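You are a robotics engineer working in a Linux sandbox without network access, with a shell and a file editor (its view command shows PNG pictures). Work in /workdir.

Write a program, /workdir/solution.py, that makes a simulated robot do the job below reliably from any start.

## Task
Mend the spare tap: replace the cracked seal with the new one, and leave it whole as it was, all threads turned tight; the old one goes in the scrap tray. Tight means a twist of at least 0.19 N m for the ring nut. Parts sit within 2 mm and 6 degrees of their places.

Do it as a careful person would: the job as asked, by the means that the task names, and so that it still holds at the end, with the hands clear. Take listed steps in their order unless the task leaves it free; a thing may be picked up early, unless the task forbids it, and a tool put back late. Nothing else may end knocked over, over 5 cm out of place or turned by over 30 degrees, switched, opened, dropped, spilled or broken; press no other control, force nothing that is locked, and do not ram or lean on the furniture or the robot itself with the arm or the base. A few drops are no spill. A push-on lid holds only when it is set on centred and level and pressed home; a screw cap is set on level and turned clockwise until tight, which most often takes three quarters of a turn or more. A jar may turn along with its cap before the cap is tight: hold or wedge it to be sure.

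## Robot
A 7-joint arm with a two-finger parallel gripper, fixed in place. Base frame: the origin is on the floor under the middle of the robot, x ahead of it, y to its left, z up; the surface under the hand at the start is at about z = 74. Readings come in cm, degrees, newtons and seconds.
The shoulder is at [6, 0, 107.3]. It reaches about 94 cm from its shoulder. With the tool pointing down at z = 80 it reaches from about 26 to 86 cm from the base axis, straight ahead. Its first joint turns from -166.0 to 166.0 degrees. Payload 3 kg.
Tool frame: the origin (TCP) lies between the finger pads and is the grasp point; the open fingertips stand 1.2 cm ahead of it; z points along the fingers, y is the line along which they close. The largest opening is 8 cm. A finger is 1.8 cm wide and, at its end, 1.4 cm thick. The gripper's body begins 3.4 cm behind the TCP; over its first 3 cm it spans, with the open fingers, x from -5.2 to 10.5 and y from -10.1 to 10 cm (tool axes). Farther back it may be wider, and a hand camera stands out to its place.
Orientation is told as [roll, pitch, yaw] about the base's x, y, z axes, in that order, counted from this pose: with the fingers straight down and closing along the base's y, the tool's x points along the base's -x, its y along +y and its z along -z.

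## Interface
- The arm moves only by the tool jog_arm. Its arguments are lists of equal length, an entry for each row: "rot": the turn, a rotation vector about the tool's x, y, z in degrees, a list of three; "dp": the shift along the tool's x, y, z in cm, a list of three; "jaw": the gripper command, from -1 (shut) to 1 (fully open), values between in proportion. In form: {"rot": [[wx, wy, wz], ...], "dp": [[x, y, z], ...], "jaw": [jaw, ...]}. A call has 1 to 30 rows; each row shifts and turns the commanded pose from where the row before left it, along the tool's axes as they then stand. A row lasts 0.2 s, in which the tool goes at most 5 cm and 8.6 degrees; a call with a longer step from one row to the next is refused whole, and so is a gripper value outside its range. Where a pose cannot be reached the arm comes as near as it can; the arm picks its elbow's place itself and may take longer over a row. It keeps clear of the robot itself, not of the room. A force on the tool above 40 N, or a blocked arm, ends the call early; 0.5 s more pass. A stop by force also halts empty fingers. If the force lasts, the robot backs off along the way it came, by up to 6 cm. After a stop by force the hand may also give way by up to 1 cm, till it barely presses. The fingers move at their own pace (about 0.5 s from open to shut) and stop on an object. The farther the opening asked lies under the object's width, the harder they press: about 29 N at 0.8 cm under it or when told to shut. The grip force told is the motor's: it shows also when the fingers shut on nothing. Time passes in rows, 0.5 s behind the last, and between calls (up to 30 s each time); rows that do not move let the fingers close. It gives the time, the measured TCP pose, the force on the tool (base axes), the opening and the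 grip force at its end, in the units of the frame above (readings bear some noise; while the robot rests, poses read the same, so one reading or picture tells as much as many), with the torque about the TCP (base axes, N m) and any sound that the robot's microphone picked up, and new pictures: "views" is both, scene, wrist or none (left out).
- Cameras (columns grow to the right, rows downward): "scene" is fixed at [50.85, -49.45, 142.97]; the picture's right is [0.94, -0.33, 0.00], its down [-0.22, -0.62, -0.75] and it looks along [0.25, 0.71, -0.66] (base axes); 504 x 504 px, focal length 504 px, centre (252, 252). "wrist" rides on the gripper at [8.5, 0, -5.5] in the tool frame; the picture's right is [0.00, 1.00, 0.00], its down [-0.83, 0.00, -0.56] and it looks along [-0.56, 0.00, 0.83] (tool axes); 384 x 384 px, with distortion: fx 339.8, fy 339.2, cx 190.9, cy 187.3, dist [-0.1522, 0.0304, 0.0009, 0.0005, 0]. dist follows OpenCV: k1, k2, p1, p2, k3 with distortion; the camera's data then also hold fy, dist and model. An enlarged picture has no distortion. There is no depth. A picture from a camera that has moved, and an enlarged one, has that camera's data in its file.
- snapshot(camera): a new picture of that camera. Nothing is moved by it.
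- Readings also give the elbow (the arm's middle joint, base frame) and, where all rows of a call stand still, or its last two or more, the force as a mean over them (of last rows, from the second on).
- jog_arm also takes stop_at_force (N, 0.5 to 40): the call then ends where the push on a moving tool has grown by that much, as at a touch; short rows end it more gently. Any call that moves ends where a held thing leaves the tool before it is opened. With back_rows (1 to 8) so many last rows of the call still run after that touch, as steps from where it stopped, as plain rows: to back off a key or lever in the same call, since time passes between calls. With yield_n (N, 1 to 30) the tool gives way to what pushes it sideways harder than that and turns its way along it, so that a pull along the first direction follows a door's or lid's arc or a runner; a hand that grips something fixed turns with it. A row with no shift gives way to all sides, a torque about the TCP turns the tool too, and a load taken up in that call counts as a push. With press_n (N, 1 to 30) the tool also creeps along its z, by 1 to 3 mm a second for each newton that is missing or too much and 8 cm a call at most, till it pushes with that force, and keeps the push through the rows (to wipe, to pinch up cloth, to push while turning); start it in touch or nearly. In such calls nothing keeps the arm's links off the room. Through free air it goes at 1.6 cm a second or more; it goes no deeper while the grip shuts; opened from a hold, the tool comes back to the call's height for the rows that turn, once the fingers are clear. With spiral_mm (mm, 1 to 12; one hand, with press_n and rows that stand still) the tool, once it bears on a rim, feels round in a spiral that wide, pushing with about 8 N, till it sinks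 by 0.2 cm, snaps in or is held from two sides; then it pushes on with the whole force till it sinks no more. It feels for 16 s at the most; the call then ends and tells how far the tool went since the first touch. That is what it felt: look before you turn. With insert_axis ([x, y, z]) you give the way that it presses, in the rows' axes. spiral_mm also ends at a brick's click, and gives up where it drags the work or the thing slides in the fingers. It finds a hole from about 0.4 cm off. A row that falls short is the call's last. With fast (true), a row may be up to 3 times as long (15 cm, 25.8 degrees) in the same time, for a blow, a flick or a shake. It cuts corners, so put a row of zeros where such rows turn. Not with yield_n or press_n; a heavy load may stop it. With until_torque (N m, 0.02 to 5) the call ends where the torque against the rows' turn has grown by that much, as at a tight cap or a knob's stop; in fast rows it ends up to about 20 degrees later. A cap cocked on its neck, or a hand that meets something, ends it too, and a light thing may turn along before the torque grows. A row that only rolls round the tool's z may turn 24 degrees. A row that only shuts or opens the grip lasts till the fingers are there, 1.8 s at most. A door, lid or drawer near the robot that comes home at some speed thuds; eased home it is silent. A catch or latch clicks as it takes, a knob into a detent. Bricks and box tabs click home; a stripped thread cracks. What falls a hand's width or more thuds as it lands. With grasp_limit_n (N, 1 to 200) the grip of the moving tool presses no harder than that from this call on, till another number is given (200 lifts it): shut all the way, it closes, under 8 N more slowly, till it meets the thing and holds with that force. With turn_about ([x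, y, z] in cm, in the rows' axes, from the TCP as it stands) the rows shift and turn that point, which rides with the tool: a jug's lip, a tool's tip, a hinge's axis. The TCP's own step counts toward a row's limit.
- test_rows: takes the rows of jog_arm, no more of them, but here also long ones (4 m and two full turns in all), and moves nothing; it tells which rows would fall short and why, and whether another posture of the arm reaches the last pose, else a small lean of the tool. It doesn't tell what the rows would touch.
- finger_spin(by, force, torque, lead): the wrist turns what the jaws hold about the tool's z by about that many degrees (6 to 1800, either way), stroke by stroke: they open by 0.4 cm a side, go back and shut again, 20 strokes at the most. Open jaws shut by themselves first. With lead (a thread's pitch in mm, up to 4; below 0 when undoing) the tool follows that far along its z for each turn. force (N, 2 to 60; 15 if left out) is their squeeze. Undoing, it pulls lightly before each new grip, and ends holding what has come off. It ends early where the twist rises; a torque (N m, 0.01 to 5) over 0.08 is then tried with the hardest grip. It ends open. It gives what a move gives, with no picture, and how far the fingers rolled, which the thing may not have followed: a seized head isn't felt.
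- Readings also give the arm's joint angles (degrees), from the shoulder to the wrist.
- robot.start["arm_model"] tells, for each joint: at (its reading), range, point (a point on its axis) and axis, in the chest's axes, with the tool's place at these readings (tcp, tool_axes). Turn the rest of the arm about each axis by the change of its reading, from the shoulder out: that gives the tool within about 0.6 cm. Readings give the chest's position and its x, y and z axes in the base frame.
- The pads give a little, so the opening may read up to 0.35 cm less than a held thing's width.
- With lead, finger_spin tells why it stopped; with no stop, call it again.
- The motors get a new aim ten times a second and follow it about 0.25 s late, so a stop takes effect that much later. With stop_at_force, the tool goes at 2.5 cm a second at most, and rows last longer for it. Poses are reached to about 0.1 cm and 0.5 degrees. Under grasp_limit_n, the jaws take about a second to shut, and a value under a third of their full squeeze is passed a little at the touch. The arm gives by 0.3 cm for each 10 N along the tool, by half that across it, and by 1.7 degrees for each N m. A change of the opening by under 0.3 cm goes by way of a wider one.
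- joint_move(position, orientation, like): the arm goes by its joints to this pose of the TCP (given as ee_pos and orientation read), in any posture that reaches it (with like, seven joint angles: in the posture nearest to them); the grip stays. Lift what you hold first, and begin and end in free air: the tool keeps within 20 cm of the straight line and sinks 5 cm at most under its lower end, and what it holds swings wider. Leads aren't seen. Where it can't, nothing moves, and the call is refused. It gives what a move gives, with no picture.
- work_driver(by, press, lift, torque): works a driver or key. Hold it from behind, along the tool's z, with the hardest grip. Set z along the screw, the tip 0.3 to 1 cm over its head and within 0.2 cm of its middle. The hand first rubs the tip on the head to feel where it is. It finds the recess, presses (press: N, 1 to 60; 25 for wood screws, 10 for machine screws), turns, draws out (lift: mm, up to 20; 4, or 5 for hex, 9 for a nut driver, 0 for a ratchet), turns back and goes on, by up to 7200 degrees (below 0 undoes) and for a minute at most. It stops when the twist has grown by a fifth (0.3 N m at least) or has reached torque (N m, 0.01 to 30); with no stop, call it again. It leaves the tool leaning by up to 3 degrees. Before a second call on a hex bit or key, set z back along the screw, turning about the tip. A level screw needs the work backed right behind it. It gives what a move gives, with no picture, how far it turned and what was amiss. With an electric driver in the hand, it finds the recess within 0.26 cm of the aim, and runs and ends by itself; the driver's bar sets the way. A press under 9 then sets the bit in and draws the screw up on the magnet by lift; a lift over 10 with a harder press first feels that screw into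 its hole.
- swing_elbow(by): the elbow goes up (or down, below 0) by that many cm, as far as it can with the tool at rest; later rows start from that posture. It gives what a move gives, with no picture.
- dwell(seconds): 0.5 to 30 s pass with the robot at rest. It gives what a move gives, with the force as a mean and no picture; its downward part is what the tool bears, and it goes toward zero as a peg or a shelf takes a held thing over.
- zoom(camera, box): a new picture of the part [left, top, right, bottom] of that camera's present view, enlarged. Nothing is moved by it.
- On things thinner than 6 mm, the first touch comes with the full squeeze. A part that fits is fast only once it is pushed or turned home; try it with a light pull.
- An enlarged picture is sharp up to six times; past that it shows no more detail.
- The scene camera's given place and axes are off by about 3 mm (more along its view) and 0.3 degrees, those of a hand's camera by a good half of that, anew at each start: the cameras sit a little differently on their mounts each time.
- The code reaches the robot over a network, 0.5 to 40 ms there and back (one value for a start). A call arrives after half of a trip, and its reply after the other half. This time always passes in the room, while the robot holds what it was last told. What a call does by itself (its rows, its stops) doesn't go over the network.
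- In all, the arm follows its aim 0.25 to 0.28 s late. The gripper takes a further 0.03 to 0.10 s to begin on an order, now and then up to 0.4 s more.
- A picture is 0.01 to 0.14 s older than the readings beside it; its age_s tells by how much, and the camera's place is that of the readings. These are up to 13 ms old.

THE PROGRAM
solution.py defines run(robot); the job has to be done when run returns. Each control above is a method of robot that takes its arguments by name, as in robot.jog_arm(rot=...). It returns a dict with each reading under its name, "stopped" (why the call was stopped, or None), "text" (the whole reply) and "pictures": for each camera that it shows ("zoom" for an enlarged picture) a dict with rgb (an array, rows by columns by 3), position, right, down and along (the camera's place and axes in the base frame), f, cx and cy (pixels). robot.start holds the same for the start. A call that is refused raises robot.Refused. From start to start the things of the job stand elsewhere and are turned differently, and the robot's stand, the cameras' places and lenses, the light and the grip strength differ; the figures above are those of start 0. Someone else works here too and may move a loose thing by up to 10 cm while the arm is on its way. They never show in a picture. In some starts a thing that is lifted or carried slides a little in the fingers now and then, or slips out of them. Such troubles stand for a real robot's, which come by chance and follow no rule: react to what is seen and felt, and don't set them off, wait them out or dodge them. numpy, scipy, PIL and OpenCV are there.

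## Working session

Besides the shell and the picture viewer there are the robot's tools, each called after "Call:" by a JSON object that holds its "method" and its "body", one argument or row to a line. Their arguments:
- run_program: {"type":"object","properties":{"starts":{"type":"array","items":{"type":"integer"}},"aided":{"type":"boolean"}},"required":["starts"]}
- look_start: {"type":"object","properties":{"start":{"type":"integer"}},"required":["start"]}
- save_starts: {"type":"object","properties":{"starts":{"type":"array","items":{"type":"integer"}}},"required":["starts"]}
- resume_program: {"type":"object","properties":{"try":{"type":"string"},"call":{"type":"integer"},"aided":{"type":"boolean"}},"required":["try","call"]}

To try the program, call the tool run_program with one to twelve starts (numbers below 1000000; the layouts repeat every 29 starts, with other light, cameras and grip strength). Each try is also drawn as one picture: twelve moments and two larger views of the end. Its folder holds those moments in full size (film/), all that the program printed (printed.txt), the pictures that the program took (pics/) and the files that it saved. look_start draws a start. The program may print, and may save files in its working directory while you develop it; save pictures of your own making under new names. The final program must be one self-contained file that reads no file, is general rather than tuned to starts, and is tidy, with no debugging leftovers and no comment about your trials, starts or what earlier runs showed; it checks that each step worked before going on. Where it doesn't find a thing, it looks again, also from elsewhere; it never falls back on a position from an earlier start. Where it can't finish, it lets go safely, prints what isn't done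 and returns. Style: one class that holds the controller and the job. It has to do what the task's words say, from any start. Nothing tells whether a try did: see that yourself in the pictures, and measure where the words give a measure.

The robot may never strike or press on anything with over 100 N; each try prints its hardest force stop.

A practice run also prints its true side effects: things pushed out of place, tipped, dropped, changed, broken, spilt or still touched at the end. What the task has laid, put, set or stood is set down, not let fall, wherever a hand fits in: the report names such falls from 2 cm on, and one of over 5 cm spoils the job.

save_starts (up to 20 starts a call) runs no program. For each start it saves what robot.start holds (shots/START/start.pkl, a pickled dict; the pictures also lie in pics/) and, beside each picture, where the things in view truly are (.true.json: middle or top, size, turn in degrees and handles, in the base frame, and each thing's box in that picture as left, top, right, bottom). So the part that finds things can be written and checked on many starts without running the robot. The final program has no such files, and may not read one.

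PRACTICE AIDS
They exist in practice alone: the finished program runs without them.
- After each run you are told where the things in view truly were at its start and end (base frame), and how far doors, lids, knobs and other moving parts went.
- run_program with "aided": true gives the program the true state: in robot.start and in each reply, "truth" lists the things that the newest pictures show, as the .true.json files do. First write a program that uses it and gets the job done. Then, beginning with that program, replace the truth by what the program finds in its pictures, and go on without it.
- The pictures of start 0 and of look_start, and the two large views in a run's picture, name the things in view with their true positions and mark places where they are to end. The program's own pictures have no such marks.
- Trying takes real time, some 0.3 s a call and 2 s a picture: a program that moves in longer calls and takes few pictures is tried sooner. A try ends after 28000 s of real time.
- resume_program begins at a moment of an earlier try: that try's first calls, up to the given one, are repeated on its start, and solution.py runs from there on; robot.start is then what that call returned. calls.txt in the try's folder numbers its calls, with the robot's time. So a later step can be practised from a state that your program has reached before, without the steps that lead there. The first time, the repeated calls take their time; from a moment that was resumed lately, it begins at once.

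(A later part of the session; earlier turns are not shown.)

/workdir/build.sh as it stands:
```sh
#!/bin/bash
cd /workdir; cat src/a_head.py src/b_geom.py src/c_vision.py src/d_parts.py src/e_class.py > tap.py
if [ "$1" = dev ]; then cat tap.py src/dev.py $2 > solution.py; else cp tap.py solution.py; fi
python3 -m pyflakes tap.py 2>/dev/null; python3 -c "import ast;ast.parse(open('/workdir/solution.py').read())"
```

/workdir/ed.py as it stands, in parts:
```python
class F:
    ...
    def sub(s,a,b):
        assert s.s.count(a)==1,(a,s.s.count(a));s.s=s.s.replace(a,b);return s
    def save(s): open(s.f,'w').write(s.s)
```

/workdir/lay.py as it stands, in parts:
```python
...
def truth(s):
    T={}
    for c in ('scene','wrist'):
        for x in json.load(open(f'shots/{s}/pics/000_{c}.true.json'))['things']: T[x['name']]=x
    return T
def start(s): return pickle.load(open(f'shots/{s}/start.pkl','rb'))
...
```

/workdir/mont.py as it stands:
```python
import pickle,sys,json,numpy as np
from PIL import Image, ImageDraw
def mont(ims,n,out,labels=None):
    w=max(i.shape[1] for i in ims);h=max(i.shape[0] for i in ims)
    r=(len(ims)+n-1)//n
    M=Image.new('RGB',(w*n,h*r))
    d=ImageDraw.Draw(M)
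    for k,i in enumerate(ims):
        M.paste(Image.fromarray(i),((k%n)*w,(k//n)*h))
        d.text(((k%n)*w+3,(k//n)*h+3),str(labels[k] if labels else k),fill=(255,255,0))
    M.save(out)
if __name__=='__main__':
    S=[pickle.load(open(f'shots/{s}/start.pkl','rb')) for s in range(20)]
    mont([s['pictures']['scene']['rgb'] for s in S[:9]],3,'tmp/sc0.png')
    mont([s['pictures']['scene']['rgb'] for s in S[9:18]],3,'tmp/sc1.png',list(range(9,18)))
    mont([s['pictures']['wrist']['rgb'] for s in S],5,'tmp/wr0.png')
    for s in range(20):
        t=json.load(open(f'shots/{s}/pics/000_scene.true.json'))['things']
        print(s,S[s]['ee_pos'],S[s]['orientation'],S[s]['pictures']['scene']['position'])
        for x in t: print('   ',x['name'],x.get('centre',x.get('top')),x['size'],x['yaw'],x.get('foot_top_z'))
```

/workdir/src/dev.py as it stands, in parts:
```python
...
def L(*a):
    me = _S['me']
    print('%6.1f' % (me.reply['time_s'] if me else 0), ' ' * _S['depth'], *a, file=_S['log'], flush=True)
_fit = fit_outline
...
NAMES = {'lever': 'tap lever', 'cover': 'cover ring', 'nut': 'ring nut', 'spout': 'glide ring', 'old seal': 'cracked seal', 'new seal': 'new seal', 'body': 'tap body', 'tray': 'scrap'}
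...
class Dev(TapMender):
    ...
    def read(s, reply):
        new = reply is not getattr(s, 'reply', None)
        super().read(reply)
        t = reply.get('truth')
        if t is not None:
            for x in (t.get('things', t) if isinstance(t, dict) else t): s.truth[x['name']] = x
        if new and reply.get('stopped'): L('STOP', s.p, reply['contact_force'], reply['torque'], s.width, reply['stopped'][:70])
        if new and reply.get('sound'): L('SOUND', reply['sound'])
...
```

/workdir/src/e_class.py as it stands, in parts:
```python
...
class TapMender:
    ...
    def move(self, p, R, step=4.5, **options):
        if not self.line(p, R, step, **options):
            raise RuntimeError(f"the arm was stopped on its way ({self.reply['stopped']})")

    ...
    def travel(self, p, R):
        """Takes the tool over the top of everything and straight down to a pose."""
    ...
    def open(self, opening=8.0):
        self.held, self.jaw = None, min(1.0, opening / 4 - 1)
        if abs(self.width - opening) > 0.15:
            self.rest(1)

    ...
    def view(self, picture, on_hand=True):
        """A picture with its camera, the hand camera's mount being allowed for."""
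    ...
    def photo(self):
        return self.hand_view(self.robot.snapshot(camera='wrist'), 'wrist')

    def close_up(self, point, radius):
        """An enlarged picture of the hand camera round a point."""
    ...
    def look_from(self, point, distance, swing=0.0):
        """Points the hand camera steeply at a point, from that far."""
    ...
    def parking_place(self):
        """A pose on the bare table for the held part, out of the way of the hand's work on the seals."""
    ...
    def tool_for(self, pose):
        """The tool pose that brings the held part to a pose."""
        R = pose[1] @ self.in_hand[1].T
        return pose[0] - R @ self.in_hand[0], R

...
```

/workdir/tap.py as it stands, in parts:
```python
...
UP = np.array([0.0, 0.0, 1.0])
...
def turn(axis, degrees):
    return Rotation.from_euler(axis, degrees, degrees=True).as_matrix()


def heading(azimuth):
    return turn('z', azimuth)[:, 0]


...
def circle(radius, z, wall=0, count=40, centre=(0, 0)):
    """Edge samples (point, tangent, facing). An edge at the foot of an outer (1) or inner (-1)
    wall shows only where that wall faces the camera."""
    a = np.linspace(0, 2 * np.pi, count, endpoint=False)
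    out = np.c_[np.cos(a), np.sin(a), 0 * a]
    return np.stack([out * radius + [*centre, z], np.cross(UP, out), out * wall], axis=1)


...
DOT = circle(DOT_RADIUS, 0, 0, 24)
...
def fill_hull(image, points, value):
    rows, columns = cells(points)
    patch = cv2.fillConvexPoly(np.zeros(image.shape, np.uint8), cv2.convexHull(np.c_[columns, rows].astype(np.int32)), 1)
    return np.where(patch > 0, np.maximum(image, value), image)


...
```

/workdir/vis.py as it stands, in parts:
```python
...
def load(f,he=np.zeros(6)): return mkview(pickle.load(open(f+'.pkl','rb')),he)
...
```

```bash
cd /workdir && cat src/dev.py lg.sh sv.py ed.py; ls runs/024_start19 | head -30
```

```text
# ================= dev instrumentation (never part of the final file)
import pickle as _pk, time as _tm
from PIL import Image as _Im
np.set_printoptions(precision=2, suppress=True, linewidth=200)
_S = dict(n=0, me=None, log=open('log.txt', 'w'), depth=0)
def L(*a):
    me = _S['me']
    print('%6.1f' % (me.reply['time_s'] if me else 0), ' ' * _S['depth'], *a, file=_S['log'], flush=True)
_fit = fit_outline
def fit_outline(views, edges, pose, frame, spread):
    out, share = _fit(views, edges, pose, frame, spread)
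    v = views[0]; _S['k'] = _S.get('k', 0) + 1
    im = cv2.resize(v['rgb'], None, fx=1.5, fy=1.5, interpolation=cv2.INTER_CUBIC); px, n, sh = outline_pixels(v, edges, out)
    for u in px[sh]: cv2.circle(im, tuple(((u + .5) * 1.5 - .5).round().astype(int).tolist()), 1, (255, 255, 0), -1)
    _Im.fromarray(im).save('o%03d.jpg' % _S['k'], quality=88)
    L('fit o%03d v%s' % (_S['k'], v.get('id')), len(edges), out[0], 'az %.1f lean %.1f share %.2f' % (azimuth_of(out[1][:, 0]), lean_of(out[1]), share))
    return out, share
NAMES = {'lever': 'tap lever', 'cover': 'cover ring', 'nut': 'ring nut', 'spout': 'glide ring', 'old seal': 'cracked seal', 'new seal': 'new seal', 'body': 'tap body', 'tray': 'scrap'}
class Counter:
    def __init__(s, r): s._r = r; s.n = 0; s.start = r.start; s.Refused = r.Refused
    def __getattr__(s, k):
        f = getattr(s._r, k)
        def g(**a):
            s.n += 1; return f(**a)
        return g
RESUME = None   # (state file) written at the start of each step
LAST = 99; VERBOSE = False
class Dev(TapMender):
    def __init__(s, robot):
        s.truth = {}; s.first = 0
        if RESUME:
            d = _pk.load(open(RESUME, 'rb')); new = robot.start; robot = Counter(robot); robot.start = d.pop('start'); robot.n = d.pop('ncall')
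            super().__init__(robot); _S['me'] = s; s.__dict__.update(d); s.read(new if 'ee_pos' in new else s.reply)
        else:
            super().__init__(Counter(robot)); _S['me'] = s
    def steps(s):
        def w(i, f):
            done = []
            def g():
                if not done:
                    done.append(1)
                    d = {k: v for k, v in s.__dict__.items() if k not in ('robot', 'calibration')}; d.update(first=i, ncall=s.robot.n, start=s.robot.start)
                    _pk.dump(d, open('st%02d_%d.pkl' % (i, s.robot.n), 'wb'))
                f()
            return g
        return [(t, w(i, f)) for i, (t, f) in enumerate(super().steps())][s.first:LAST + 1]
    def read(s, reply):
        new = reply is not getattr(s, 'reply', None)
        super().read(reply)
        t = reply.get('truth')
        if t is not None:
            for x in (t.get('things', t) if isinstance(t, dict) else t): s.truth[x['name']] = x
        if new and reply.get('stopped'): L('STOP', s.p, reply['contact_force'], reply['torque'], s.width, reply['stopped'][:70])
        if new and reply.get('sound'): L('SOUND', reply['sound'])
    def hand_view(s, reply, kind):
        t = reply.get('truth')
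        if t is not None:
            for x in (t.get('things', t) if isinstance(t, dict) else t): s.truth[x['name']] = x
        v = super().hand_view(reply, kind); _S['n'] += 1; v['id'] = _S['n']
        _pk.dump(dict(v, tcp=s.p, R=s.R, poses=dict(s.poses), held=s.held, in_hand=s.in_hand, table=s.table, truth=dict(s.truth), mount=s.mount), open('v%03d.pkl' % _S['n'], 'wb'))
        return v
    def settle(s, p, R, within=0.05):
        n = s.robot.n; e = []
        mv = s.move
        def m2(*a, **k):
            mv(*a, **k); e.append((s.p - p).round(2).tolist())
        s.move = m2; e0 = (s.p - p).round(2).tolist()
        try: super().settle(p, R, within)
        finally: del s.move
        if e and VERBOSE: L('settle', e0, e)
    def tr(s, name):
        x = s.truth.get(NAMES[name])
        return '' if not x else 'TRUE %s yaw %s tilt %s %s' % (x.get('centre', x.get('top')), x['yaw'], x.get('tilt'), x.get('foot_top_z', ''))
def _wrap(name, after):
    f = getattr(TapMender, name)
    def g(s, *a, **k):
        t0 = _tm.process_time(); _S['depth'] += 1
        try: r = f(s, *a, **k)
        except Exception as e:
            L('!!', name, repr(e)[:120]); raise
        finally: _S['depth'] -= 1
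        m = after(s, r, *a, **k)
        if m is not None: L(name, m, '[%.1fs]' % (_tm.process_time() - t0) if _tm.process_time() - t0 > 1.5 and name not in ('take_off', 'put_on') else '')
        return r
    setattr(Dev, name, g)
_P = lambda p: '%s az %.1f' % (p[0], azimuth_of(p[1][:, 0]))
_H = lambda s: '%s pitch %.1f w %.2f' % (s.in_hand[0], np.degrees(np.arctan2(s.in_hand[1][0, 2], -s.in_hand[1][2, 2])), s.width)
_Q = lambda s: np.degrees(s.joints).round().astype(int).tolist()
def _map(s, r):
    h = s.heights(); im = np.stack([np.clip(h * 12, 0, 255), s.bare * 90, (h > 0) * 120], -1).astype(np.uint8)
    for p, R in s.kept_free: im[cells(hand_points(8) @ R.T + p)] = 255
    _Im.fromarray(im[::-1, ::-1]).save('map%03d.png' % _S['n'])
    return [(p.round(1).tolist(), round(wrap(azimuth_of(R[:, 2]) - s.bearing(p)))) for p, R in s.kept_free]
for _n, _a in dict(
    calibrate=lambda s, r: 'mount %s table %.2f n %d rms %.2f offset %s body %s %s' % (s.mount, s.table, (len(s.calibration.fun) - 7) // 4, np.std(s.calibration.fun), s.offset, _P(s.poses['body']), s.tr('body')),
    plan_room=_map, parking_place=lambda s, r: (_map(s, r) and None, _P(r), 'clear %.1f' % s.clearance(*s.tool_for(r)))[1:],
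    inspect_tap=lambda s, r, *a: _P(s.poses['body']) + ' ' + s.tr('body'),
    confirm=lambda s, r, n: '%s %s %s %s' % (n, r, _P(s.poses[n]), s.tr(n)),
    hunt=lambda s, r, n: '%s %s %s' % (n, _P(s.poses[n]), s.tr(n)),
    seen_on_tap=lambda s, r, n: '%s %s %s dz %.2f %s' % (n, r, _P(s.poses[n]), s.poses[n][0][2] - s.seat(n)[0][2], s.tr(n)),
    grasp=lambda s, r, n, p, R, w: '%s err %s F %s %s q %s clear %.1f' % (n, s.p - p, s.reply['contact_force'], _H(s), _Q(s), s.clearance(p, R, s.opening(n), w)),
    measure_hold=lambda s, r, **k: '%s %s %s -> %s %s' % (s.held, k, _H(s), s.held_pose()[0], s.tr(s.held)),
    lower_onto_tap=lambda s, r, *a: '%s F %s q %s' % (s.held_pose()[0], s.reply['contact_force'], _Q(s)),
    press_home=lambda s, r, *a: '%s F %s' % (s.held_pose()[0], s.reply['contact_force']),
    give_way=lambda s, r: '%s %s F %s' % (r, s.p, s.reply.get('mean force')),
    turn_nut=lambda s, r, a, f, **k: '%.0f z %.2f tcp %s F %s T %s q3 %d' % (a, s.poses['nut'][0][2], s.p, s.reply['contact_force'], s.reply['torque'][2], _Q(s)[2]),
    nut_is_free=lambda s, r: r, follow_tray=lambda s, r: '%.1f %s %s' % (r, _P(s.poses['tray']), s.tr('tray')),
    swing_over=lambda s, r, *a: None if r else 'FAILED', release=lambda s, r, *a: '%s %s' % (r, s.poses[r][0]),
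    take_off=lambda s, r, n: n + ' =====', put_on=lambda s, r, n: n + ' =====', scrap_old_seal=lambda s, r: '=====', fit_new_seal=lambda s, r: '=====', clear_hand=lambda s, r: '',
).items(): _wrap(_n, _a)
def run(robot):
    Dev(robot).work()
#!/bin/bash
# lg.sh run from to
awk -v a=$2 -v b=$3 '$1>=a && $1<=b' runs/$1/log.txt | grep -v -e turn_nut -e settle | cut -c1-${4:-190}
import sys,pickle,cv2,numpy as np
from mont import mont
from PIL import Image
# sv.py ncols size run:v12 run:o13 ...
n,S=int(sys.argv[1]),int(sys.argv[2]);ims=[];lab=[]
for a in sys.argv[3:]:
    r,ks=a.split(':')
    for k in ks.split(','):
        im=pickle.load(open(f'runs/{r}/v{int(k[1:]):03d}.pkl','rb'))['rgb'] if k[0]=='v' else np.array(Image.open(f'runs/{r}/o{int(k[1:]):03d}.jpg'))
        ims.append(cv2.resize(im,(S,S),interpolation=cv2.INTER_AREA));lab.append(r+':'+k)
mont(ims,n,'tmp/a.png',lab)
class F:
    def __init__(s,f): s.f='/workdir/src/'+f; s.s=open(s.f).read()
    def rep(s,a,b,new):
        i=s.s.index(a);j=s.s.index(b,i) if b else len(s.s);s.s=s.s[:i]+new+s.s[j:];return s
    def sub(s,a,b):
        assert s.s.count(a)==1,(a,s.s.count(a));s.s=s.s.replace(a,b);return s
    def save(s): open(s.f,'w').write(s.s)
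calls.txt
film
film.png
log.txt
map015.png
map017.png
map021.png
map025.png
map030.png
o001.jpg
o002.jpg
o003.jpg
o004.jpg
o005.jpg
o006.jpg
o007.jpg
o008.jpg
o009.jpg
o010.jpg
o011.jpg
o012.jpg
o013.jpg
o014.jpg
o015.jpg
o016.jpg
o017.jpg
o018.jpg
o019.jpg
o020.jpg
o021.jpg
```

```bash
cd /workdir && for r in 19 21 25; do echo "=== $r"; cat runs/024_start$r/printed.txt; grep -v " 24 \[" runs/024_start$r/log.txt | grep -v -e turn_nut -e settle | cut -c1-170 | grep -B6 -A14 -m1 "left the" ; ls runs/024_start$r/*.pkl | grep st | xargs -n1 basename | tr '\n' ' '; done
```

```text
=== 19
Trying to put back the lever: the lever left the fingers
Trying to put back the lever: the lever is not to be seen
Trying to put back the lever: the lever is not to be seen
Trying to put back the lever: the lever is not to be seen
Not done: put back the lever
 585.7    fit o163 v58 148 [72.37 11.62 87.21] az 168.4 lean 0.0 share 0.93
 585.7   seen_on_tap cover True [72.37 11.62 87.21] az 168.4 dz 0.00 TRUE [72.3, 11.5, 87.9] yaw -110.0 tilt 0 [87.2, 88.6] 
 585.7  put_on cover ===== 
 592.6    fit o176 v59 124 [66.48 29.49 74.01] az 168.9 lean 0.0 share 0.90
 592.6   confirm lever True [66.48 29.49 74.01] az 168.9 TRUE [63.7, 30.0, 75.4] yaw -101.0 tilt 0 [74.0, 76.8] 
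 599.7   grasp lever err [-0.02 -0.01 -0.01] F [0.0, -0.5, 0.6] [-0.01  0.    1.59] pitch -0.3 w 3.92 q [27, 48, -1, 96, 1, 36, 37] clear 4.8 
 602.3    STOP [66.45 29.44 93.64] [-0.3, 0.5, -0.5] [-0.02, 0.02, 0.01] 0.01 stopped in row 10: the held thing left the tool; the commanded pose is
 602.3    !! lower_onto_tap RuntimeError('the lever left the fingers')
 602.3   !! put_on RuntimeError('the lever left the fingers')
 604.5  clear_hand  
 609.2   fit o177 v60 90 [72.43 11.7  74.01] az 169.3 lean 0.0 share 0.72
 609.2   fit o178 v61 40 [72.4  11.58 74.01] az 169.3 lean 0.0 share 0.85
 609.2  inspect_tap [72.4  11.58 74.01] az 169.3 TRUE [72.3, 11.5, 82.2] yaw -101.0 tilt 0 [74.0, 90.4] 
 640.2    !! hunt RuntimeError('the lever is not to be seen')
 640.2   !! put_on RuntimeError('the lever is not to be seen')
 645.6  clear_hand  
 648.8   fit o338 v83 90 [72.48 11.59 74.01] az 168.3 lean 0.0 share 0.73
 648.8   fit o339 v84 40 [72.41 11.6  74.01] az 168.3 lean 0.0 share 0.82
 648.8  inspect_tap [72.41 11.6  74.01] az 168.3 TRUE [72.3, 11.5, 82.2] yaw -101.0 tilt 0 [74.0, 90.4] 
 676.3    !! hunt RuntimeError('the lever is not to be seen')
 676.3   !! put_on RuntimeError('the lever is not to be seen')
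st00_0.pkl st01_33.pkl st02_33.pkl st03_54.pkl st04_74.pkl st05_134.pkl st06_158.pkl st07_183.pkl st08_227.pkl st09_260.pkl st10_324.pkl st11_351.pkl v001.pkl v002.pkl v003.pkl v004.pkl v005.pkl v006.pkl v007.pkl v008.pkl v009.pkl v010.pkl v011.pkl v012.pkl v013.pkl v014.pkl v015.pkl v016.pkl v017.pkl v018.pkl v019.pkl v020.pkl v021.pkl v022.pkl v023.pkl v024.pkl v025.pkl v026.pkl v027.pkl v028.pkl v029.pkl v030.pkl v031.pkl v032.pkl v033.pkl v034.pkl v035.pkl v036.pkl v037.pkl v038.pkl v039.pkl v040.pkl v041.pkl v042.pkl v043.pkl v044.pkl v045.pkl v046.pkl v047.pkl v048.pkl v049.pkl v050.pkl v051.pkl v052.pkl v053.pkl v054.pkl v055.pkl v056.pkl v057.pkl v058.pkl v059.pkl v060.pkl v061.pkl v062.pkl v063.pkl v064.pkl v065.pkl v066.pkl v067.pkl v068.pkl v069.pkl v070.pkl v071.pkl v072.pkl v073.pkl v074.pkl v075.pkl v076.pkl v077.pkl v078.pkl v079.pkl v080.pkl v081.pkl v082.pkl v083.pkl v084.pkl v085.pkl v086.pkl v087.pkl v088.pkl v089.pkl v090.pkl v091.pkl v092.pkl v093.pkl v094.pkl v095.pkl v096.pkl v097.pkl v098.pkl v099.pkl v100.pkl v101.pkl v102.pkl v103.pkl v104.pkl v105.pkl v106.pkl v107.pkl v108.pkl v109.pkl v110.pkl v111.pkl v112.pkl v113.pkl v114.pkl v115.pkl v116.pkl v117.pkl v118.pkl v119.pkl v120.pkl v121.pkl v122.pkl v123.pkl v124.pkl v125.pkl v126.pkl v127.pkl v128.pkl v129.pkl v130.pkl === 21
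Trying to take off the spout: the spout left the fingers
Trying to take off the spout: the spout is not to be seen
Trying to take off the spout: the spout is not to be seen
Trying to take off the spout: the spout is not to be seen
Not done: take off the spout; put the old seal in the tray; fit the new seal; put back the spout; put back the nut; put back the cover; put back the lever
 237.6     fit o118 v29 40 [77.61 -2.62 74.02] az -178.6 lean 0.0 share 0.90
 237.6    inspect_tap [77.61 -2.62 74.02] az -178.6 TRUE [77.6, -2.5, 82.2] yaw -89.0 tilt 0 [74.0, 90.4] 
 237.6    fit o119 v29 98 [77.55 -2.6  79.5 ] az -178.6 lean 0.0 share 0.88
 237.6    fit o120 v30 48 [77.55 -2.6  79.5 ] az -177.5 lean 0.0 share 0.71
 237.6   seen_on_tap spout True [77.55 -2.6  79.5 ] az -177.5 dz -0.02 TRUE [77.6, -2.5, 85.1] yaw -88.0 tilt 2 [84.5, 85.7] 
 251.5   grasp spout err [ 0.02  0.   -0.01] F [0.0, 0.6, -0.3] [ 3.73 -0.    5.02] pitch 16.2 w 1.86 q [-17, 36, 14, 112, -19, 18, -172] clear 11.0 
 257.1   STOP [72.6  -2.92 95.02] [-1.1, 0.2, 0.5] [0.01, 0.0, 0.02] 0.02 stopped in row 24: the held thing left the tool; the commanded pose is
 257.1   !! take_off RuntimeError('the spout left the fingers')
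 259.1  clear_hand  
 265.0   fit o121 v31 91 [77.67 -2.63 74.02] az -178.5 lean 0.0 share 0.77
 265.0   fit o122 v32 40 [77.64 -2.62 74.02] az -178.5 lean 0.0 share 0.95
 265.0  inspect_tap [77.64 -2.62 74.02] az -178.5 TRUE [77.6, -2.5, 82.2] yaw -89.0 tilt 0 [74.0, 90.4] 
 266.4     fit o123 v33 91 [77.65 -2.62 74.02] az -178.5 lean 0.0 share 0.78
 266.4     fit o124 v34 40 [77.61 -2.61 74.02] az -178.5 lean 0.0 share 0.90
 266.4    inspect_tap [77.61 -2.61 74.02] az -178.5 TRUE [77.6, -2.5, 82.2] yaw -89.0 tilt 0 [74.0, 90.4] 
 266.4    fit o125 v34 98 [77.62 -2.61 80.46] az -178.5 lean 0.0 share 0.33
 271.1     fit o126 v35 89 [77.6  -2.61 74.02] az -178.7 lean 0.0 share 0.82
 271.1     fit o127 v36 40 [77.62 -2.59 74.02] az -178.7 lean 0.0 share 0.93
 271.1    inspect_tap [77.62 -2.59 74.02] az -178.7 TRUE [77.6, -2.5, 82.2] yaw -89.0 tilt 0 [74.0, 90.4] 
 271.1    fit o128 v36 98 [77.63 -2.61 81.1 ] az -178.7 lean 0.0 share 0.45
 277.4     fit o129 v37 90 [77.69 -2.55 74.02] az -178.7 lean 0.0 share 0.76
st00_0.pkl st01_33.pkl st02_33.pkl st03_53.pkl st04_73.pkl st05_130.pkl v001.pkl v002.pkl v003.pkl v004.pkl v005.pkl v006.pkl v007.pkl v008.pkl v009.pkl v010.pkl v011.pkl v012.pkl v013.pkl v014.pkl v015.pkl v016.pkl v017.pkl v018.pkl v019.pkl v020.pkl v021.pkl v022.pkl v023.pkl v024.pkl v025.pkl v026.pkl v027.pkl v028.pkl v029.pkl v030.pkl v031.pkl v032.pkl v033.pkl v034.pkl v035.pkl v036.pkl v037.pkl v038.pkl v039.pkl v040.pkl v041.pkl v042.pkl v043.pkl v044.pkl v045.pkl v046.pkl v047.pkl v048.pkl v049.pkl v050.pkl v051.pkl v052.pkl v053.pkl v054.pkl v055.pkl v056.pkl v057.pkl v058.pkl v059.pkl v060.pkl v061.pkl v062.pkl v063.pkl v064.pkl v065.pkl v066.pkl v067.pkl v068.pkl v069.pkl v070.pkl v071.pkl v072.pkl v073.pkl v074.pkl v075.pkl v076.pkl v077.pkl v078.pkl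 v079.pkl v080.pkl v081.pkl v082.pkl v083.pkl v084.pkl v085.pkl v086.pkl v087.pkl v088.pkl v089.pkl v090.pkl v091.pkl v092.pkl v093.pkl v094.pkl v095.pkl v096.pkl v097.pkl v098.pkl === 25
Trying to put back the spout: the spout left the fingers
Trying to put back the spout: the spout does not go down on the tap
Trying to put back the spout: the spout does not go down on the tap
Trying to put back the spout: the spout is not seen on the tap
Not done: put back the spout; put back the nut; put back the cover; put back the lever
 390.2   seen_on_tap new seal True [79.54 28.19 78.42] az 169.8 dz -0.04 TRUE [79.6, 28.3, 79.0] yaw -122.0 tilt 0 [78.5, 79.5] 
 390.2  fit_new_seal ===== [6.4s]
 398.1    fit o131 v45 160 [67.61 48.24 73.96] az 170.4 lean 0.0 share 0.82
 398.1    fit o132 v45 48 [67.61 48.24 73.96] az 170.4 lean 0.0 share 0.55
 398.1   confirm spout True [67.61 48.24 73.96] az 170.4 TRUE [67.7, 48.3, 79.5] yaw -98.0 tilt 0 [79.0, 80.0] 
 405.3   grasp spout err [ 0.01 -0.01 -0.  ] F [-0.3, -0.7, 0.3] [3.71 0.   5.06] pitch 16.5 w 1.86 q [41, 55, 1, 82, -24, 35, -110] clear 5.0 
 407.7    STOP [62.7  49.01 94.06] [0.1, 0.4, 0.3] [0.04, -0.01, 0.01] 0.0 stopped in row 10: the held thing left the tool; the commanded pose is
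 407.7    !! lower_onto_tap RuntimeError('the spout left the fingers')
 407.7   !! put_on RuntimeError('the spout left the fingers')
 410.0  clear_hand  
 414.4   fit o133 v46 89 [79.63 28.18 73.96] az 169.7 lean 0.0 share 0.87
 414.4   fit o134 v47 40 [79.54 28.21 73.96] az 169.7 lean 0.0 share 0.80
 414.4  inspect_tap [79.54 28.21 73.96] az 169.7 TRUE [79.6, 28.3, 82.2] yaw -100.0 tilt 0 [74.0, 90.4] 
 418.3    fit o135 v49 160 [65.76 48.24 73.96] az 170.3 lean 0.0 share 0.95
 418.3    fit o136 v48 48 [65.76 48.24 73.96] az 168.2 lean 0.0 share 0.46
 418.3   hunt spout [65.76 48.24 73.96] az 168.2 TRUE [65.8, 48.4, 79.5] yaw -104.0 tilt 0 [79.0, 80.0] [1.8s]
 426.0    fit o137 v50 160 [65.75 48.31 73.96] az 168.2 lean 0.0 share 0.79
 426.0    fit o138 v50 48 [65.75 48.31 73.96] az 165.9 lean 0.0 share 0.45
 426.0   confirm spout True [65.75 48.31 73.96] az 165.9 TRUE [65.8, 48.4, 79.5] yaw -104.0 tilt 0 [79.0, 80.0] 
 432.0   grasp spout err [0.01 0.   0.03] F [-0.3, 0.4, 0.6] [3.73 0.   5.06] pitch 16.1 w 1.86 q [44, 54, 0, 83, -23, 37, -104] clear 4.5 
 438.5     fit o139 v51 220 [79.45 28.14 92.38] az 170.0 lean 0.7 share 0.69
st00_0.pkl st01_31.pkl st02_31.pkl st03_54.pkl st04_73.pkl st05_128.pkl st06_152.pkl st07_178.pkl st08_224.pkl v001.pkl v002.pkl v003.pkl v004.pkl v005.pkl v006.pkl v007.pkl v008.pkl v009.pkl v010.pkl v011.pkl v012.pkl v013.pkl v014.pkl v015.pkl v016.pkl v017.pkl v018.pkl v019.pkl v020.pkl v021.pkl v022.pkl v023.pkl v024.pkl v025.pkl v026.pkl v027.pkl v028.pkl v029.pkl v030.pkl v031.pkl v032.pkl v033.pkl v034.pkl v035.pkl v036.pkl v037.pkl v038.pkl v039.pkl v040.pkl v041.pkl v042.pkl v043.pkl v044.pkl v045.pkl v046.pkl v047.pkl v048.pkl v049.pkl v050.pkl v051.pkl v052.pkl v053.pkl v054.pkl v055.pkl v056.pkl v057.pkl v058.pkl v059.pkl v060.pkl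 v061.pkl v062.pkl v063.pkl v064.pkl v065.pkl v066.pkl v067.pkl v068.pkl v069.pkl v070.pkl v071.pkl v072.pkl v073.pkl v074.pkl v075.pkl v076.pkl v077.pkl v078.pkl v079.pkl v080.pkl v081.pkl v082.pkl v083.pkl v084.pkl v085.pkl v086.pkl v087.pkl 
```

```bash
cd /workdir && python3 sv.py 4 384 024_start19:v60,v62,v63,v68 024_start21:v31,v32,v35,v36 024_start25:v50,v51,v52,v60 && grep -v " 24 \[" runs/024_start25/log.txt | grep -v -e turn_nut -e settle | cut -c1-170 | awk '$1>=432 && $1<560' | head -70
```

```text
 432.0   grasp spout err [0.01 0.   0.03] F [-0.3, 0.4, 0.6] [3.73 0.   5.06] pitch 16.1 w 1.86 q [44, 54, 0, 83, -23, 37, -104] clear 4.5 
 438.5     fit o139 v51 220 [79.45 28.14 92.38] az 170.0 lean 0.7 share 0.69
 438.5    measure_hold spout {} [3.66 0.02 5.05] pitch 16.8 w 1.82 -> [79.45 28.14 92.38] TRUE [79.6, 28.2, 97.9] yaw -102.0 tilt 0 [97.4, 98.4] 
 446.7    STOP [74.71 29.15 90.51] [0.1, 0.0, -0.5] [-0.01, -0.05, -0.01] 1.82 stopped in row 6: the force on the tool changed by as much as was aske
 447.8    give_way False [74.71 29.15 90.51] F [-0.21, 0.04, -0.11] 
 448.8     fit o140 v52 220 [79.59 28.21 87.35] az 169.6 lean 0.2 share 0.69
 448.8    measure_hold spout {} [3.65 0.04 5.06] pitch 17.0 w 1.82 -> [79.59 28.21 87.35] TRUE [79.6, 28.3, 92.9] yaw -102.0 tilt 1 [92.4, 93.5] 
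 453.0    STOP [74.64 29.09 90.5 ] [-0.5, -0.3, 0.2] [-0.03, -0.04, -0.01] 1.82 stopped in row 6: the force on the tool changed by as much as was aske
 454.1    give_way False [74.66 29.08 90.52] F [0.38, 0.0, 0.46] 
 455.1     fit o141 v53 220 [79.42 28.19 87.33] az 170.0 lean 1.2 share 0.72
 455.1    measure_hold spout {} [3.58 0.09 5.01] pitch 17.8 w 1.82 -> [79.42 28.19 87.33] TRUE [79.6, 28.3, 92.9] yaw -102.0 tilt 1 [92.3, 93.4] 
 461.3    STOP [74.67 29.18 90.48] [-5.8, -0.8, 0.1] [-0.02, 0.19, -0.13] 1.82 stopped in row 5: the force on the tool changed by as much as was aske
 466.4    give_way True [74.63 29.07 90.48] F [0.12, 0.32, -0.73] 
 467.6    STOP [74.61 29.1  90.48] [-0.1, -0.4, 0.5] [-0.01, 0.01, -0.03] 1.82 stopped in row 3: the force on the tool changed by as much as was aske
 468.8    give_way False [74.61 29.1  90.48] F [-0.22, 0.22, 0.45] 
 469.7     fit o142 v54 220 [79.38 28.23 87.24] az 169.4 lean 1.7 share 0.59
 469.7    measure_hold spout {} [3.42 0.11 5.01] pitch 19.8 w 1.82 -> [79.38 28.23 87.24] TRUE [79.5, 28.2, 92.8] yaw -103.0 tilt 2 [92.2, 93.4] 
 476.1    STOP [74.58 29.11 90.37] [-2.7, -0.4, -0.9] [-0.03, 0.07, -0.05] 1.82 stopped in row 6: the force on the tool changed by as much as was aske
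 478.5    give_way True [74.58 29.12 90.37] F [-1.41, -0.49, -0.46] 
 479.8    STOP [74.54 29.12 90.34] [-0.9, 0.1, 0.8] [0.0, -0.02, -0.02] 1.82 stopped in row 4: the force on the tool changed by as much as was aske
 480.9    give_way False [74.56 29.11 90.36] F [0.09, -0.27, 0.05] 
 481.8     fit o143 v55 220 [79.35 28.13 87.31] az 169.7 lean 0.6 share 0.67
 481.8    measure_hold spout {} [3.43 0.11 5.03] pitch 19.4 w 1.82 -> [79.35 28.13 87.31] TRUE [79.3, 28.3, 92.9] yaw -102.0 tilt 3 [92.2, 93.5] 
 488.1    STOP [74.6  29.37 90.42] [-4.9, 0.0, -0.6] [0.01, 0.16, -0.08] 1.82 stopped in row 5: the force on the tool changed by as much as was aske
 491.9    give_way True [74.59 29.37 90.41] F [-0.84, 0.01, -0.47] 
 493.1    STOP [74.55 29.37 90.38] [-1.0, 0.1, 0.7] [0.03, -0.02, 0.0] 1.82 stopped in row 4: the force on the tool changed by as much as was aske
 494.3    give_way False [74.58 29.36 90.41] F [-0.2, -0.24, -0.1] 
 495.2     fit o144 v56 220 [79.4  28.41 87.22] az 169.8 lean 0.6 share 0.67
 495.2    measure_hold spout {} [3.42 0.12 5.07] pitch 19.2 w 1.82 -> [79.4  28.41 87.22] TRUE [79.4, 28.5, 92.8] yaw -102.0 tilt 3 [92.2, 93.5] 
 499.4    STOP [74.63 29.23 90.41] [-0.2, 0.1, -0.8] [-0.03, 0.0, 0.01] 1.82 stopped in row 5: the force on the tool changed by as much as was aske
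 500.5    give_way False [74.62 29.23 90.4 ] F [0.04, -0.14, 0.06] 
 501.4     fit o145 v57 220 [79.38 28.2  87.27] az 169.9 lean 0.7 share 0.66
 501.4    measure_hold spout {} [3.42 0.15 5.05] pitch 19.2 w 1.82 -> [79.38 28.2  87.27] TRUE [79.4, 28.3, 92.9] yaw -102.0 tilt 3 [92.2, 93.5] 
 507.8    STOP [74.71 29.23 90.53] [-8.7, 0.4, 0.1] [0.03, 0.31, -0.09] 1.82 stopped in row 4: the force on the tool changed by as much as was aske
 514.3    give_way True [74.68 29.2  90.56] F [-1.07, -0.2, -2.26] 
 515.6    STOP [74.63 29.19 90.42] [-1.5, -0.6, -0.2] [-0.01, -0.01, -0.01] 1.82 stopped in row 4: the force on the tool changed by as much as was aske
 516.8    give_way False [74.66 29.17 90.46] F [-1.3, 0.28, 0.05] 
 517.7     fit o146 v58 220 [79.41 28.15 87.27] az 169.7 lean 0.2 share 0.64
 517.7    measure_hold spout {} [3.41 0.19 5.05] pitch 19.1 w 1.82 -> [79.41 28.15 87.27] TRUE [79.5, 28.2, 92.8] yaw -103.0 tilt 2 [92.2, 93.5] 
 523.6    STOP [74.7  29.06 90.49] [-4.5, 1.2, -0.6] [0.0, 0.12, 0.01] 1.82 stopped in row 4: the force on the tool changed by as much as was aske
 528.7    give_way True [74.62 29.   90.46] F [-0.4, 0.51, -0.49] 
 530.1    STOP [74.59 28.99 90.43] [-0.7, -0.7, 1.1] [-0.03, -0.05, -0.02] 1.82 stopped in row 4: the force on the tool changed by as much as was aske
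 531.2    give_way False [74.59 29.   90.43] F [-0.48, -0.39, -0.06] 
 532.1     fit o147 v59 220 [79.42 27.97 87.21] az 169.9 lean 0.5 share 0.67
 532.1    measure_hold spout {} [3.4  0.24 5.07] pitch 19.2 w 1.82 -> [79.42 27.97 87.21] TRUE [79.4, 28.1, 92.8] yaw -102.0 tilt 3 [92.1, 93.4] 
 538.4    STOP [74.69 29.44 90.48] [-9.2, 0.6, -1.0] [-0.03, 0.29, -0.1] 1.82 stopped in row 5: the force on the tool changed by as much as was aske
 544.9    give_way True [74.58 29.43 90.43] F [0.16, -0.25, -1.09] 
 546.1    STOP [74.57 29.46 90.42] [-1.2, -1.1, 2.2] [-0.03, -0.02, -0.03] 1.86 stopped in row 4: the force on the tool changed by as much as was aske
 547.3    give_way False [74.57 29.45 90.43] F [-0.24, 0.3, 0.59] 
 548.2     fit o148 v60 220 [79.43 28.47 87.24] az 169.9 lean 1.2 share 0.77
 548.2    measure_hold spout {} [3.45 0.19 5.11] pitch 18.7 w 1.86 -> [79.43 28.47 87.24] TRUE [79.4, 28.5, 92.8] yaw -102.0 tilt 3 [92.1, 93.5] 
 548.2    !! lower_onto_tap RuntimeError('the spout does not go down on the tap')
 548.2   !! put_on RuntimeError('the spout does not go down on the tap')
 551.7   parking_place ('[67.54 48.21 73.96] az 169.9', 'clear 5.0') [1.7s]
 558.5    fit o149 v61 220 [67.65 48.25 79.94] az 170.0 lean 0.5 share 0.63
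 558.5   measure_hold spout {} [3.49 0.2  5.09] pitch 18.3 w 1.83 -> [67.65 48.25 79.94] TRUE [67.7, 48.3, 85.5] yaw -102.0 tilt 1 [84.9, 86.1] 
```

View /workdir/tmp/a.png

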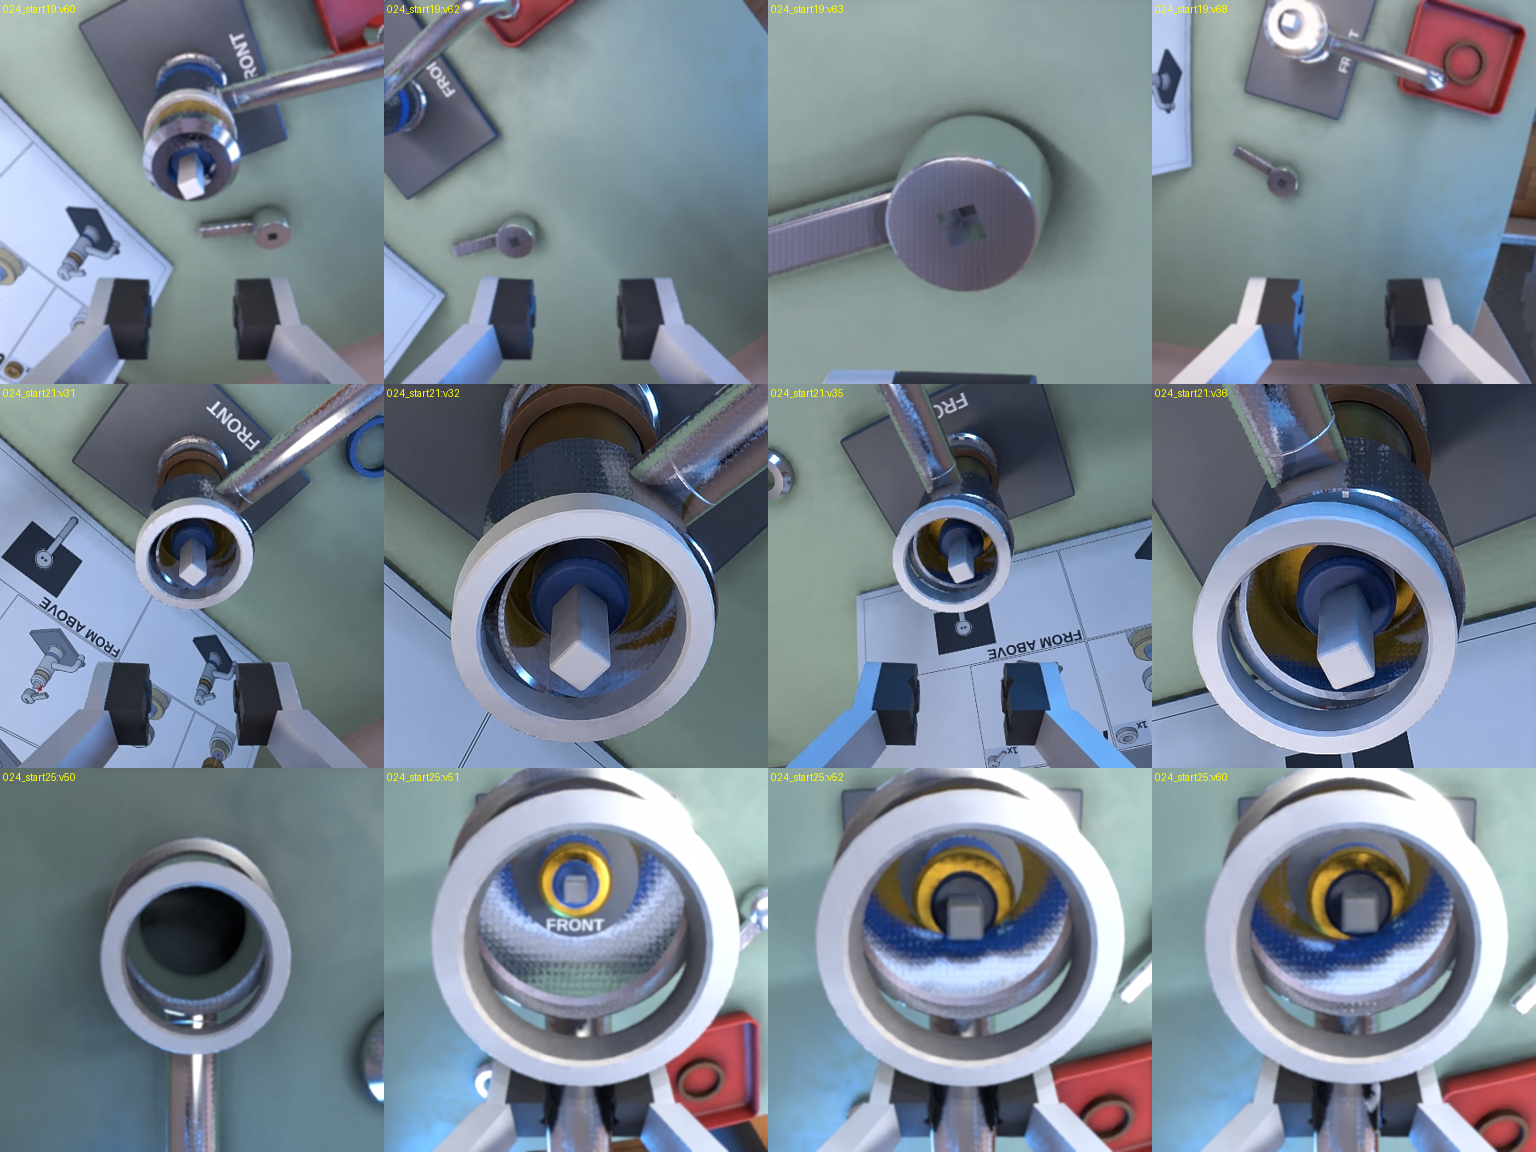

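```bash
cd /workdir && python3 - <<'E'
import pickle
v=pickle.load(open('runs/024_start19/v063.pkl','rb'))
for k in ('tap lever','tap spout','glide ring','ring nut'): print(v['truth'][k])
v=pickle.load(open('runs/024_start21/v035.pkl','rb'))
for k in ('tap spout','glide ring'): print(v['truth'][k])
E
cat dims.py | head -60; cat mont.py
```

```text
{'name': 'tap lever', 'centre': [76.7, 27.4, 75.4], 'size': [4.0, 9.5, 2.8], 'yaw': -117.0, 'tilt': 180, 'foot_top_z': [74.0, 76.8]}
{'name': 'tap spout', 'centre': [66.3, 12.8, 82.7], 'size': [4.9, 17.2, 6.4], 'yaw': -102.0, 'tilt': 1, 'foot_top_z': [79.4, 86.0]}
{'name': 'glide ring', 'centre': [72.4, 11.5, 85.0], 'size': [5.1, 5.1, 1.0], 'yaw': -104.0, 'tilt': 1, 'foot_top_z': [84.5, 85.5]}
{'name': 'ring nut', 'centre': [72.3, 11.5, 86.4], 'size': [4.7, 4.7, 1.7], 'yaw': -115.0, 'tilt': 0, 'foot_top_z': [85.5, 87.2]}
{'name': 'tap spout', 'centre': [71.2, -2.2, 86.6], 'size': [4.9, 17.2, 6.4], 'yaw': -92.0, 'tilt': 7, 'foot_top_z': [82.4, 90.8]}
{'name': 'glide ring', 'centre': [77.3, -2.8, 89.6], 'size': [5.1, 5.1, 1.0], 'yaw': -90.0, 'tilt': 7, 'foot_top_z': [88.7, 90.5]}
from tap import *
import pickle
from PIL import Image
from mont import mont
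np.set_printoptions(precision=3,suppress=True,linewidth=160)
def V(run,k): return pickle.load(open(f'/workdir/runs/{run}/v{k:03d}.pkl','rb'))
def overlay(view,edges,pose,k=1.3):
    im=cv2.resize(view['rgb'],None,fx=k,fy=k,interpolation=cv2.INTER_CUBIC);px,n,sh=outline_pixels(view,edges,pose)
    for u in px[sh]: cv2.circle(im,tuple(((u+.5)*k-.5).round().astype(int).tolist()),1,(255,0,0),-1)
    return im
def bundle(views,make,x0,windows=(0.15,0.1,0.06,0.04,0.03,0.03),prior=0.3):
    """make(x)->edges in base frame"""
    x=np.array(x0,float);P=(np.zeros(3),LEVEL);G=[colour_gradient(v,1.0) for v in views]
    for w in windows:
        rows=[np.eye(len(x))/prior*.03];tg=[(np.array(x0)-x)/prior*.03];res=[]
        for v,g in zip(views,G):
            E=make(x);sc=v['focal'][0]/np.linalg.norm(E[:,0].mean(0)-v['origin']);px,n,sh=outline_pixels(v,E,P)
            J=np.array([np.sum((outline_pixels(v,make(x+.001*e),P)[0]-px)*n,1)/.001 for e in np.eye(len(x))]).T/sc
            o=np.linspace(-1.5,1.5,61)*w;pr=edge_contrast(g,px[:,None]+o[:,None]*sc*n[:,None],n[:,None])
            pk=(pr[:,1:-1]>pr[:,:-2])&(pr[:,1:-1]>=pr[:,2:]);me=pk*pr[:,1:-1]*np.exp(-.5*(o[1:-1]/w)**2);i=me.argmax(1)+1;c=pr[np.arange(len(i)),i]*pk.any(1)
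            W=np.sqrt(sh*c/(c+.2)/(1+(2.5*o[i]/w)**2));rows.append(J*W[:,None]);tg.append(o[i]*W);res.append(np.sqrt(np.sum((o[i]*W)**2)/np.sum(W**2)))
        x+=np.linalg.lstsq(np.vstack(rows),np.concatenate(tg),rcond=None)[0]
    return x,np.array(res)
def rz(views,c,rs,zs):
    G=[colour_gradient(v,1.0) for v in views];M=np.zeros((len(zs),len(rs)))
    for j,r in enumerate(rs):
        E=circle(r,0,0,60)
        for v,g in zip(views,G):
            px,n,sh=outline_pixels(v,E,(np.array(c)+np.outer(zs,UP),LEVEL));k=edge_contrast(g,px,n);M[:,j]+=(sh*k/(k+.2)).mean(1)/len(views)
    from scipy.ndimage import maximum_filter
    pk=np.argwhere((M==maximum_filter(M,(9,7))));pk=sorted(pk.tolist(),key=lambda a:-M[a[0],a[1]])[:12]
    return [(round(float(rs[j]),2),round(float(zs[i]),2),round(float(M[i,j]),2)) for i,j in pk]
import pickle,sys,json,numpy as np
from PIL import Image, ImageDraw
def mont(ims,n,out,labels=None):
    w=max(i.shape[1] for i in ims);h=max(i.shape[0] for i in ims)
    r=(len(ims)+n-1)//n
    M=Image.new('RGB',(w*n,h*r))
    d=ImageDraw.Draw(M)
    for k,i in enumerate(ims):
        M.paste(Image.fromarray(i),((k%n)*w,(k//n)*h))
        d.text(((k%n)*w+3,(k//n)*h+3),str(labels[k] if labels else k),fill=(255,255,0))
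    M.save(out)
if __name__=='__main__':
    S=[pickle.load(open(f'shots/{s}/start.pkl','rb')) for s in range(20)]
    mont([s['pictures']['scene']['rgb'] for s in S[:9]],3,'tmp/sc0.png')
    mont([s['pictures']['scene']['rgb'] for s in S[9:18]],3,'tmp/sc1.png',list(range(9,18)))
    mont([s['pictures']['wrist']['rgb'] for s in S],5,'tmp/wr0.png')
    for s in range(20):
        t=json.load(open(f'shots/{s}/pics/000_scene.true.json'))['things']
        print(s,S[s]['ee_pos'],S[s]['orientation'],S[s]['pictures']['scene']['position'])
        for x in t: print('   ',x['name'],x.get('centre',x.get('top')),x['size'],x['yaw'],x.get('foot_top_z'))
```

```bash
cd /workdir && PYTHONPATH=. python3 - <<'E'
from ed import F
F('dev.py').sub("    out, share = _fit(views, edges, pose, frame, spread)\n","    out, share = _fit(views, edges, pose, frame, spread)\n    if edges is DOT: return out, share\n").save()
E
cat > tmp/drop.py <<'E'
LAST = 5
_rng = None
def _scene(s):
    r = s.robot.snapshot(camera='scene'); s.read(dict(r, **{k: s.reply[k] for k in s.reply if k not in r}))
    return s.view(r['pictures']['scene'], on_hand=False)
def _drop(s):
    global _rng
    _rng = _rng or np.random.default_rng(int(abs(s.robot.start['ee_pos'][1]) * 1000 + s.robot.start['pictures']['scene']['rgb'].sum()))
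    name = s.held
    spot, axes = s.parking_place()
    p, R = s.tool_for((spot + 17 * UP, axes))
    s.travel(p, R)
    a = _rng.uniform(0, 45) * (1 if name == 'lever' else _rng.choice([-1, 1]))
    if name == 'spout': a *= 0.4
    R = R @ turn('y', a) @ turn('x', _rng.uniform(-10, 10))
    s.move(p, R)
    d = R.T @ heading(_rng.uniform(0, 360)) * _rng.uniform(0, 2.0)
    s.held = None; s.jaw = 1.0
    s.read(s.robot.jog_arm(rot=[[0, 0, 0]] * 5, dp=[d.tolist()] * 5, jaw=[-1, -1, 1, 1, 1]))
    s.read(s.robot.dwell(seconds=3))
    s.lost.add(name); s.poses[name] = spot, axes
    s.look_from(spot, 42, 20); k0 = s.photo()['id']
    _pk.dump(_scene(s), open('scene_%s.pkl' % name, 'wb'))
    for tn in {'spout': ['tap spout', 'glide ring']}.get(name, [NAMES[name]]):
        t = s.truth[tn]; c = np.array(t['centre']); ids = [k0]
        if np.linalg.norm(c - s.poses['body'][0]) < 60 and 73 < c[2] < 80:
            for sw in (0, 80):
                s.look_from(c, 27, sw); ids.append(s.photo()['id']); ids.append(s.close_up(c, {'tap lever': 7, 'tap spout': 11}.get(tn, 5))['id'])
            t = s.truth[tn]
        L('DROP', tn, 'a %.0f' % a, 'moved %.0f' % np.linalg.norm((c - spot)[:2]), t['centre'], 'yaw', t['yaw'], 'tilt', t['tilt'], t['foot_top_z'], ids)
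        s.strange = fill_hull(s.strange, c + circle(5, 0)[:, 0], 5)
Dev.park = _drop
E
./build.sh dev tmp/drop.py
```

```text
(no output)
```

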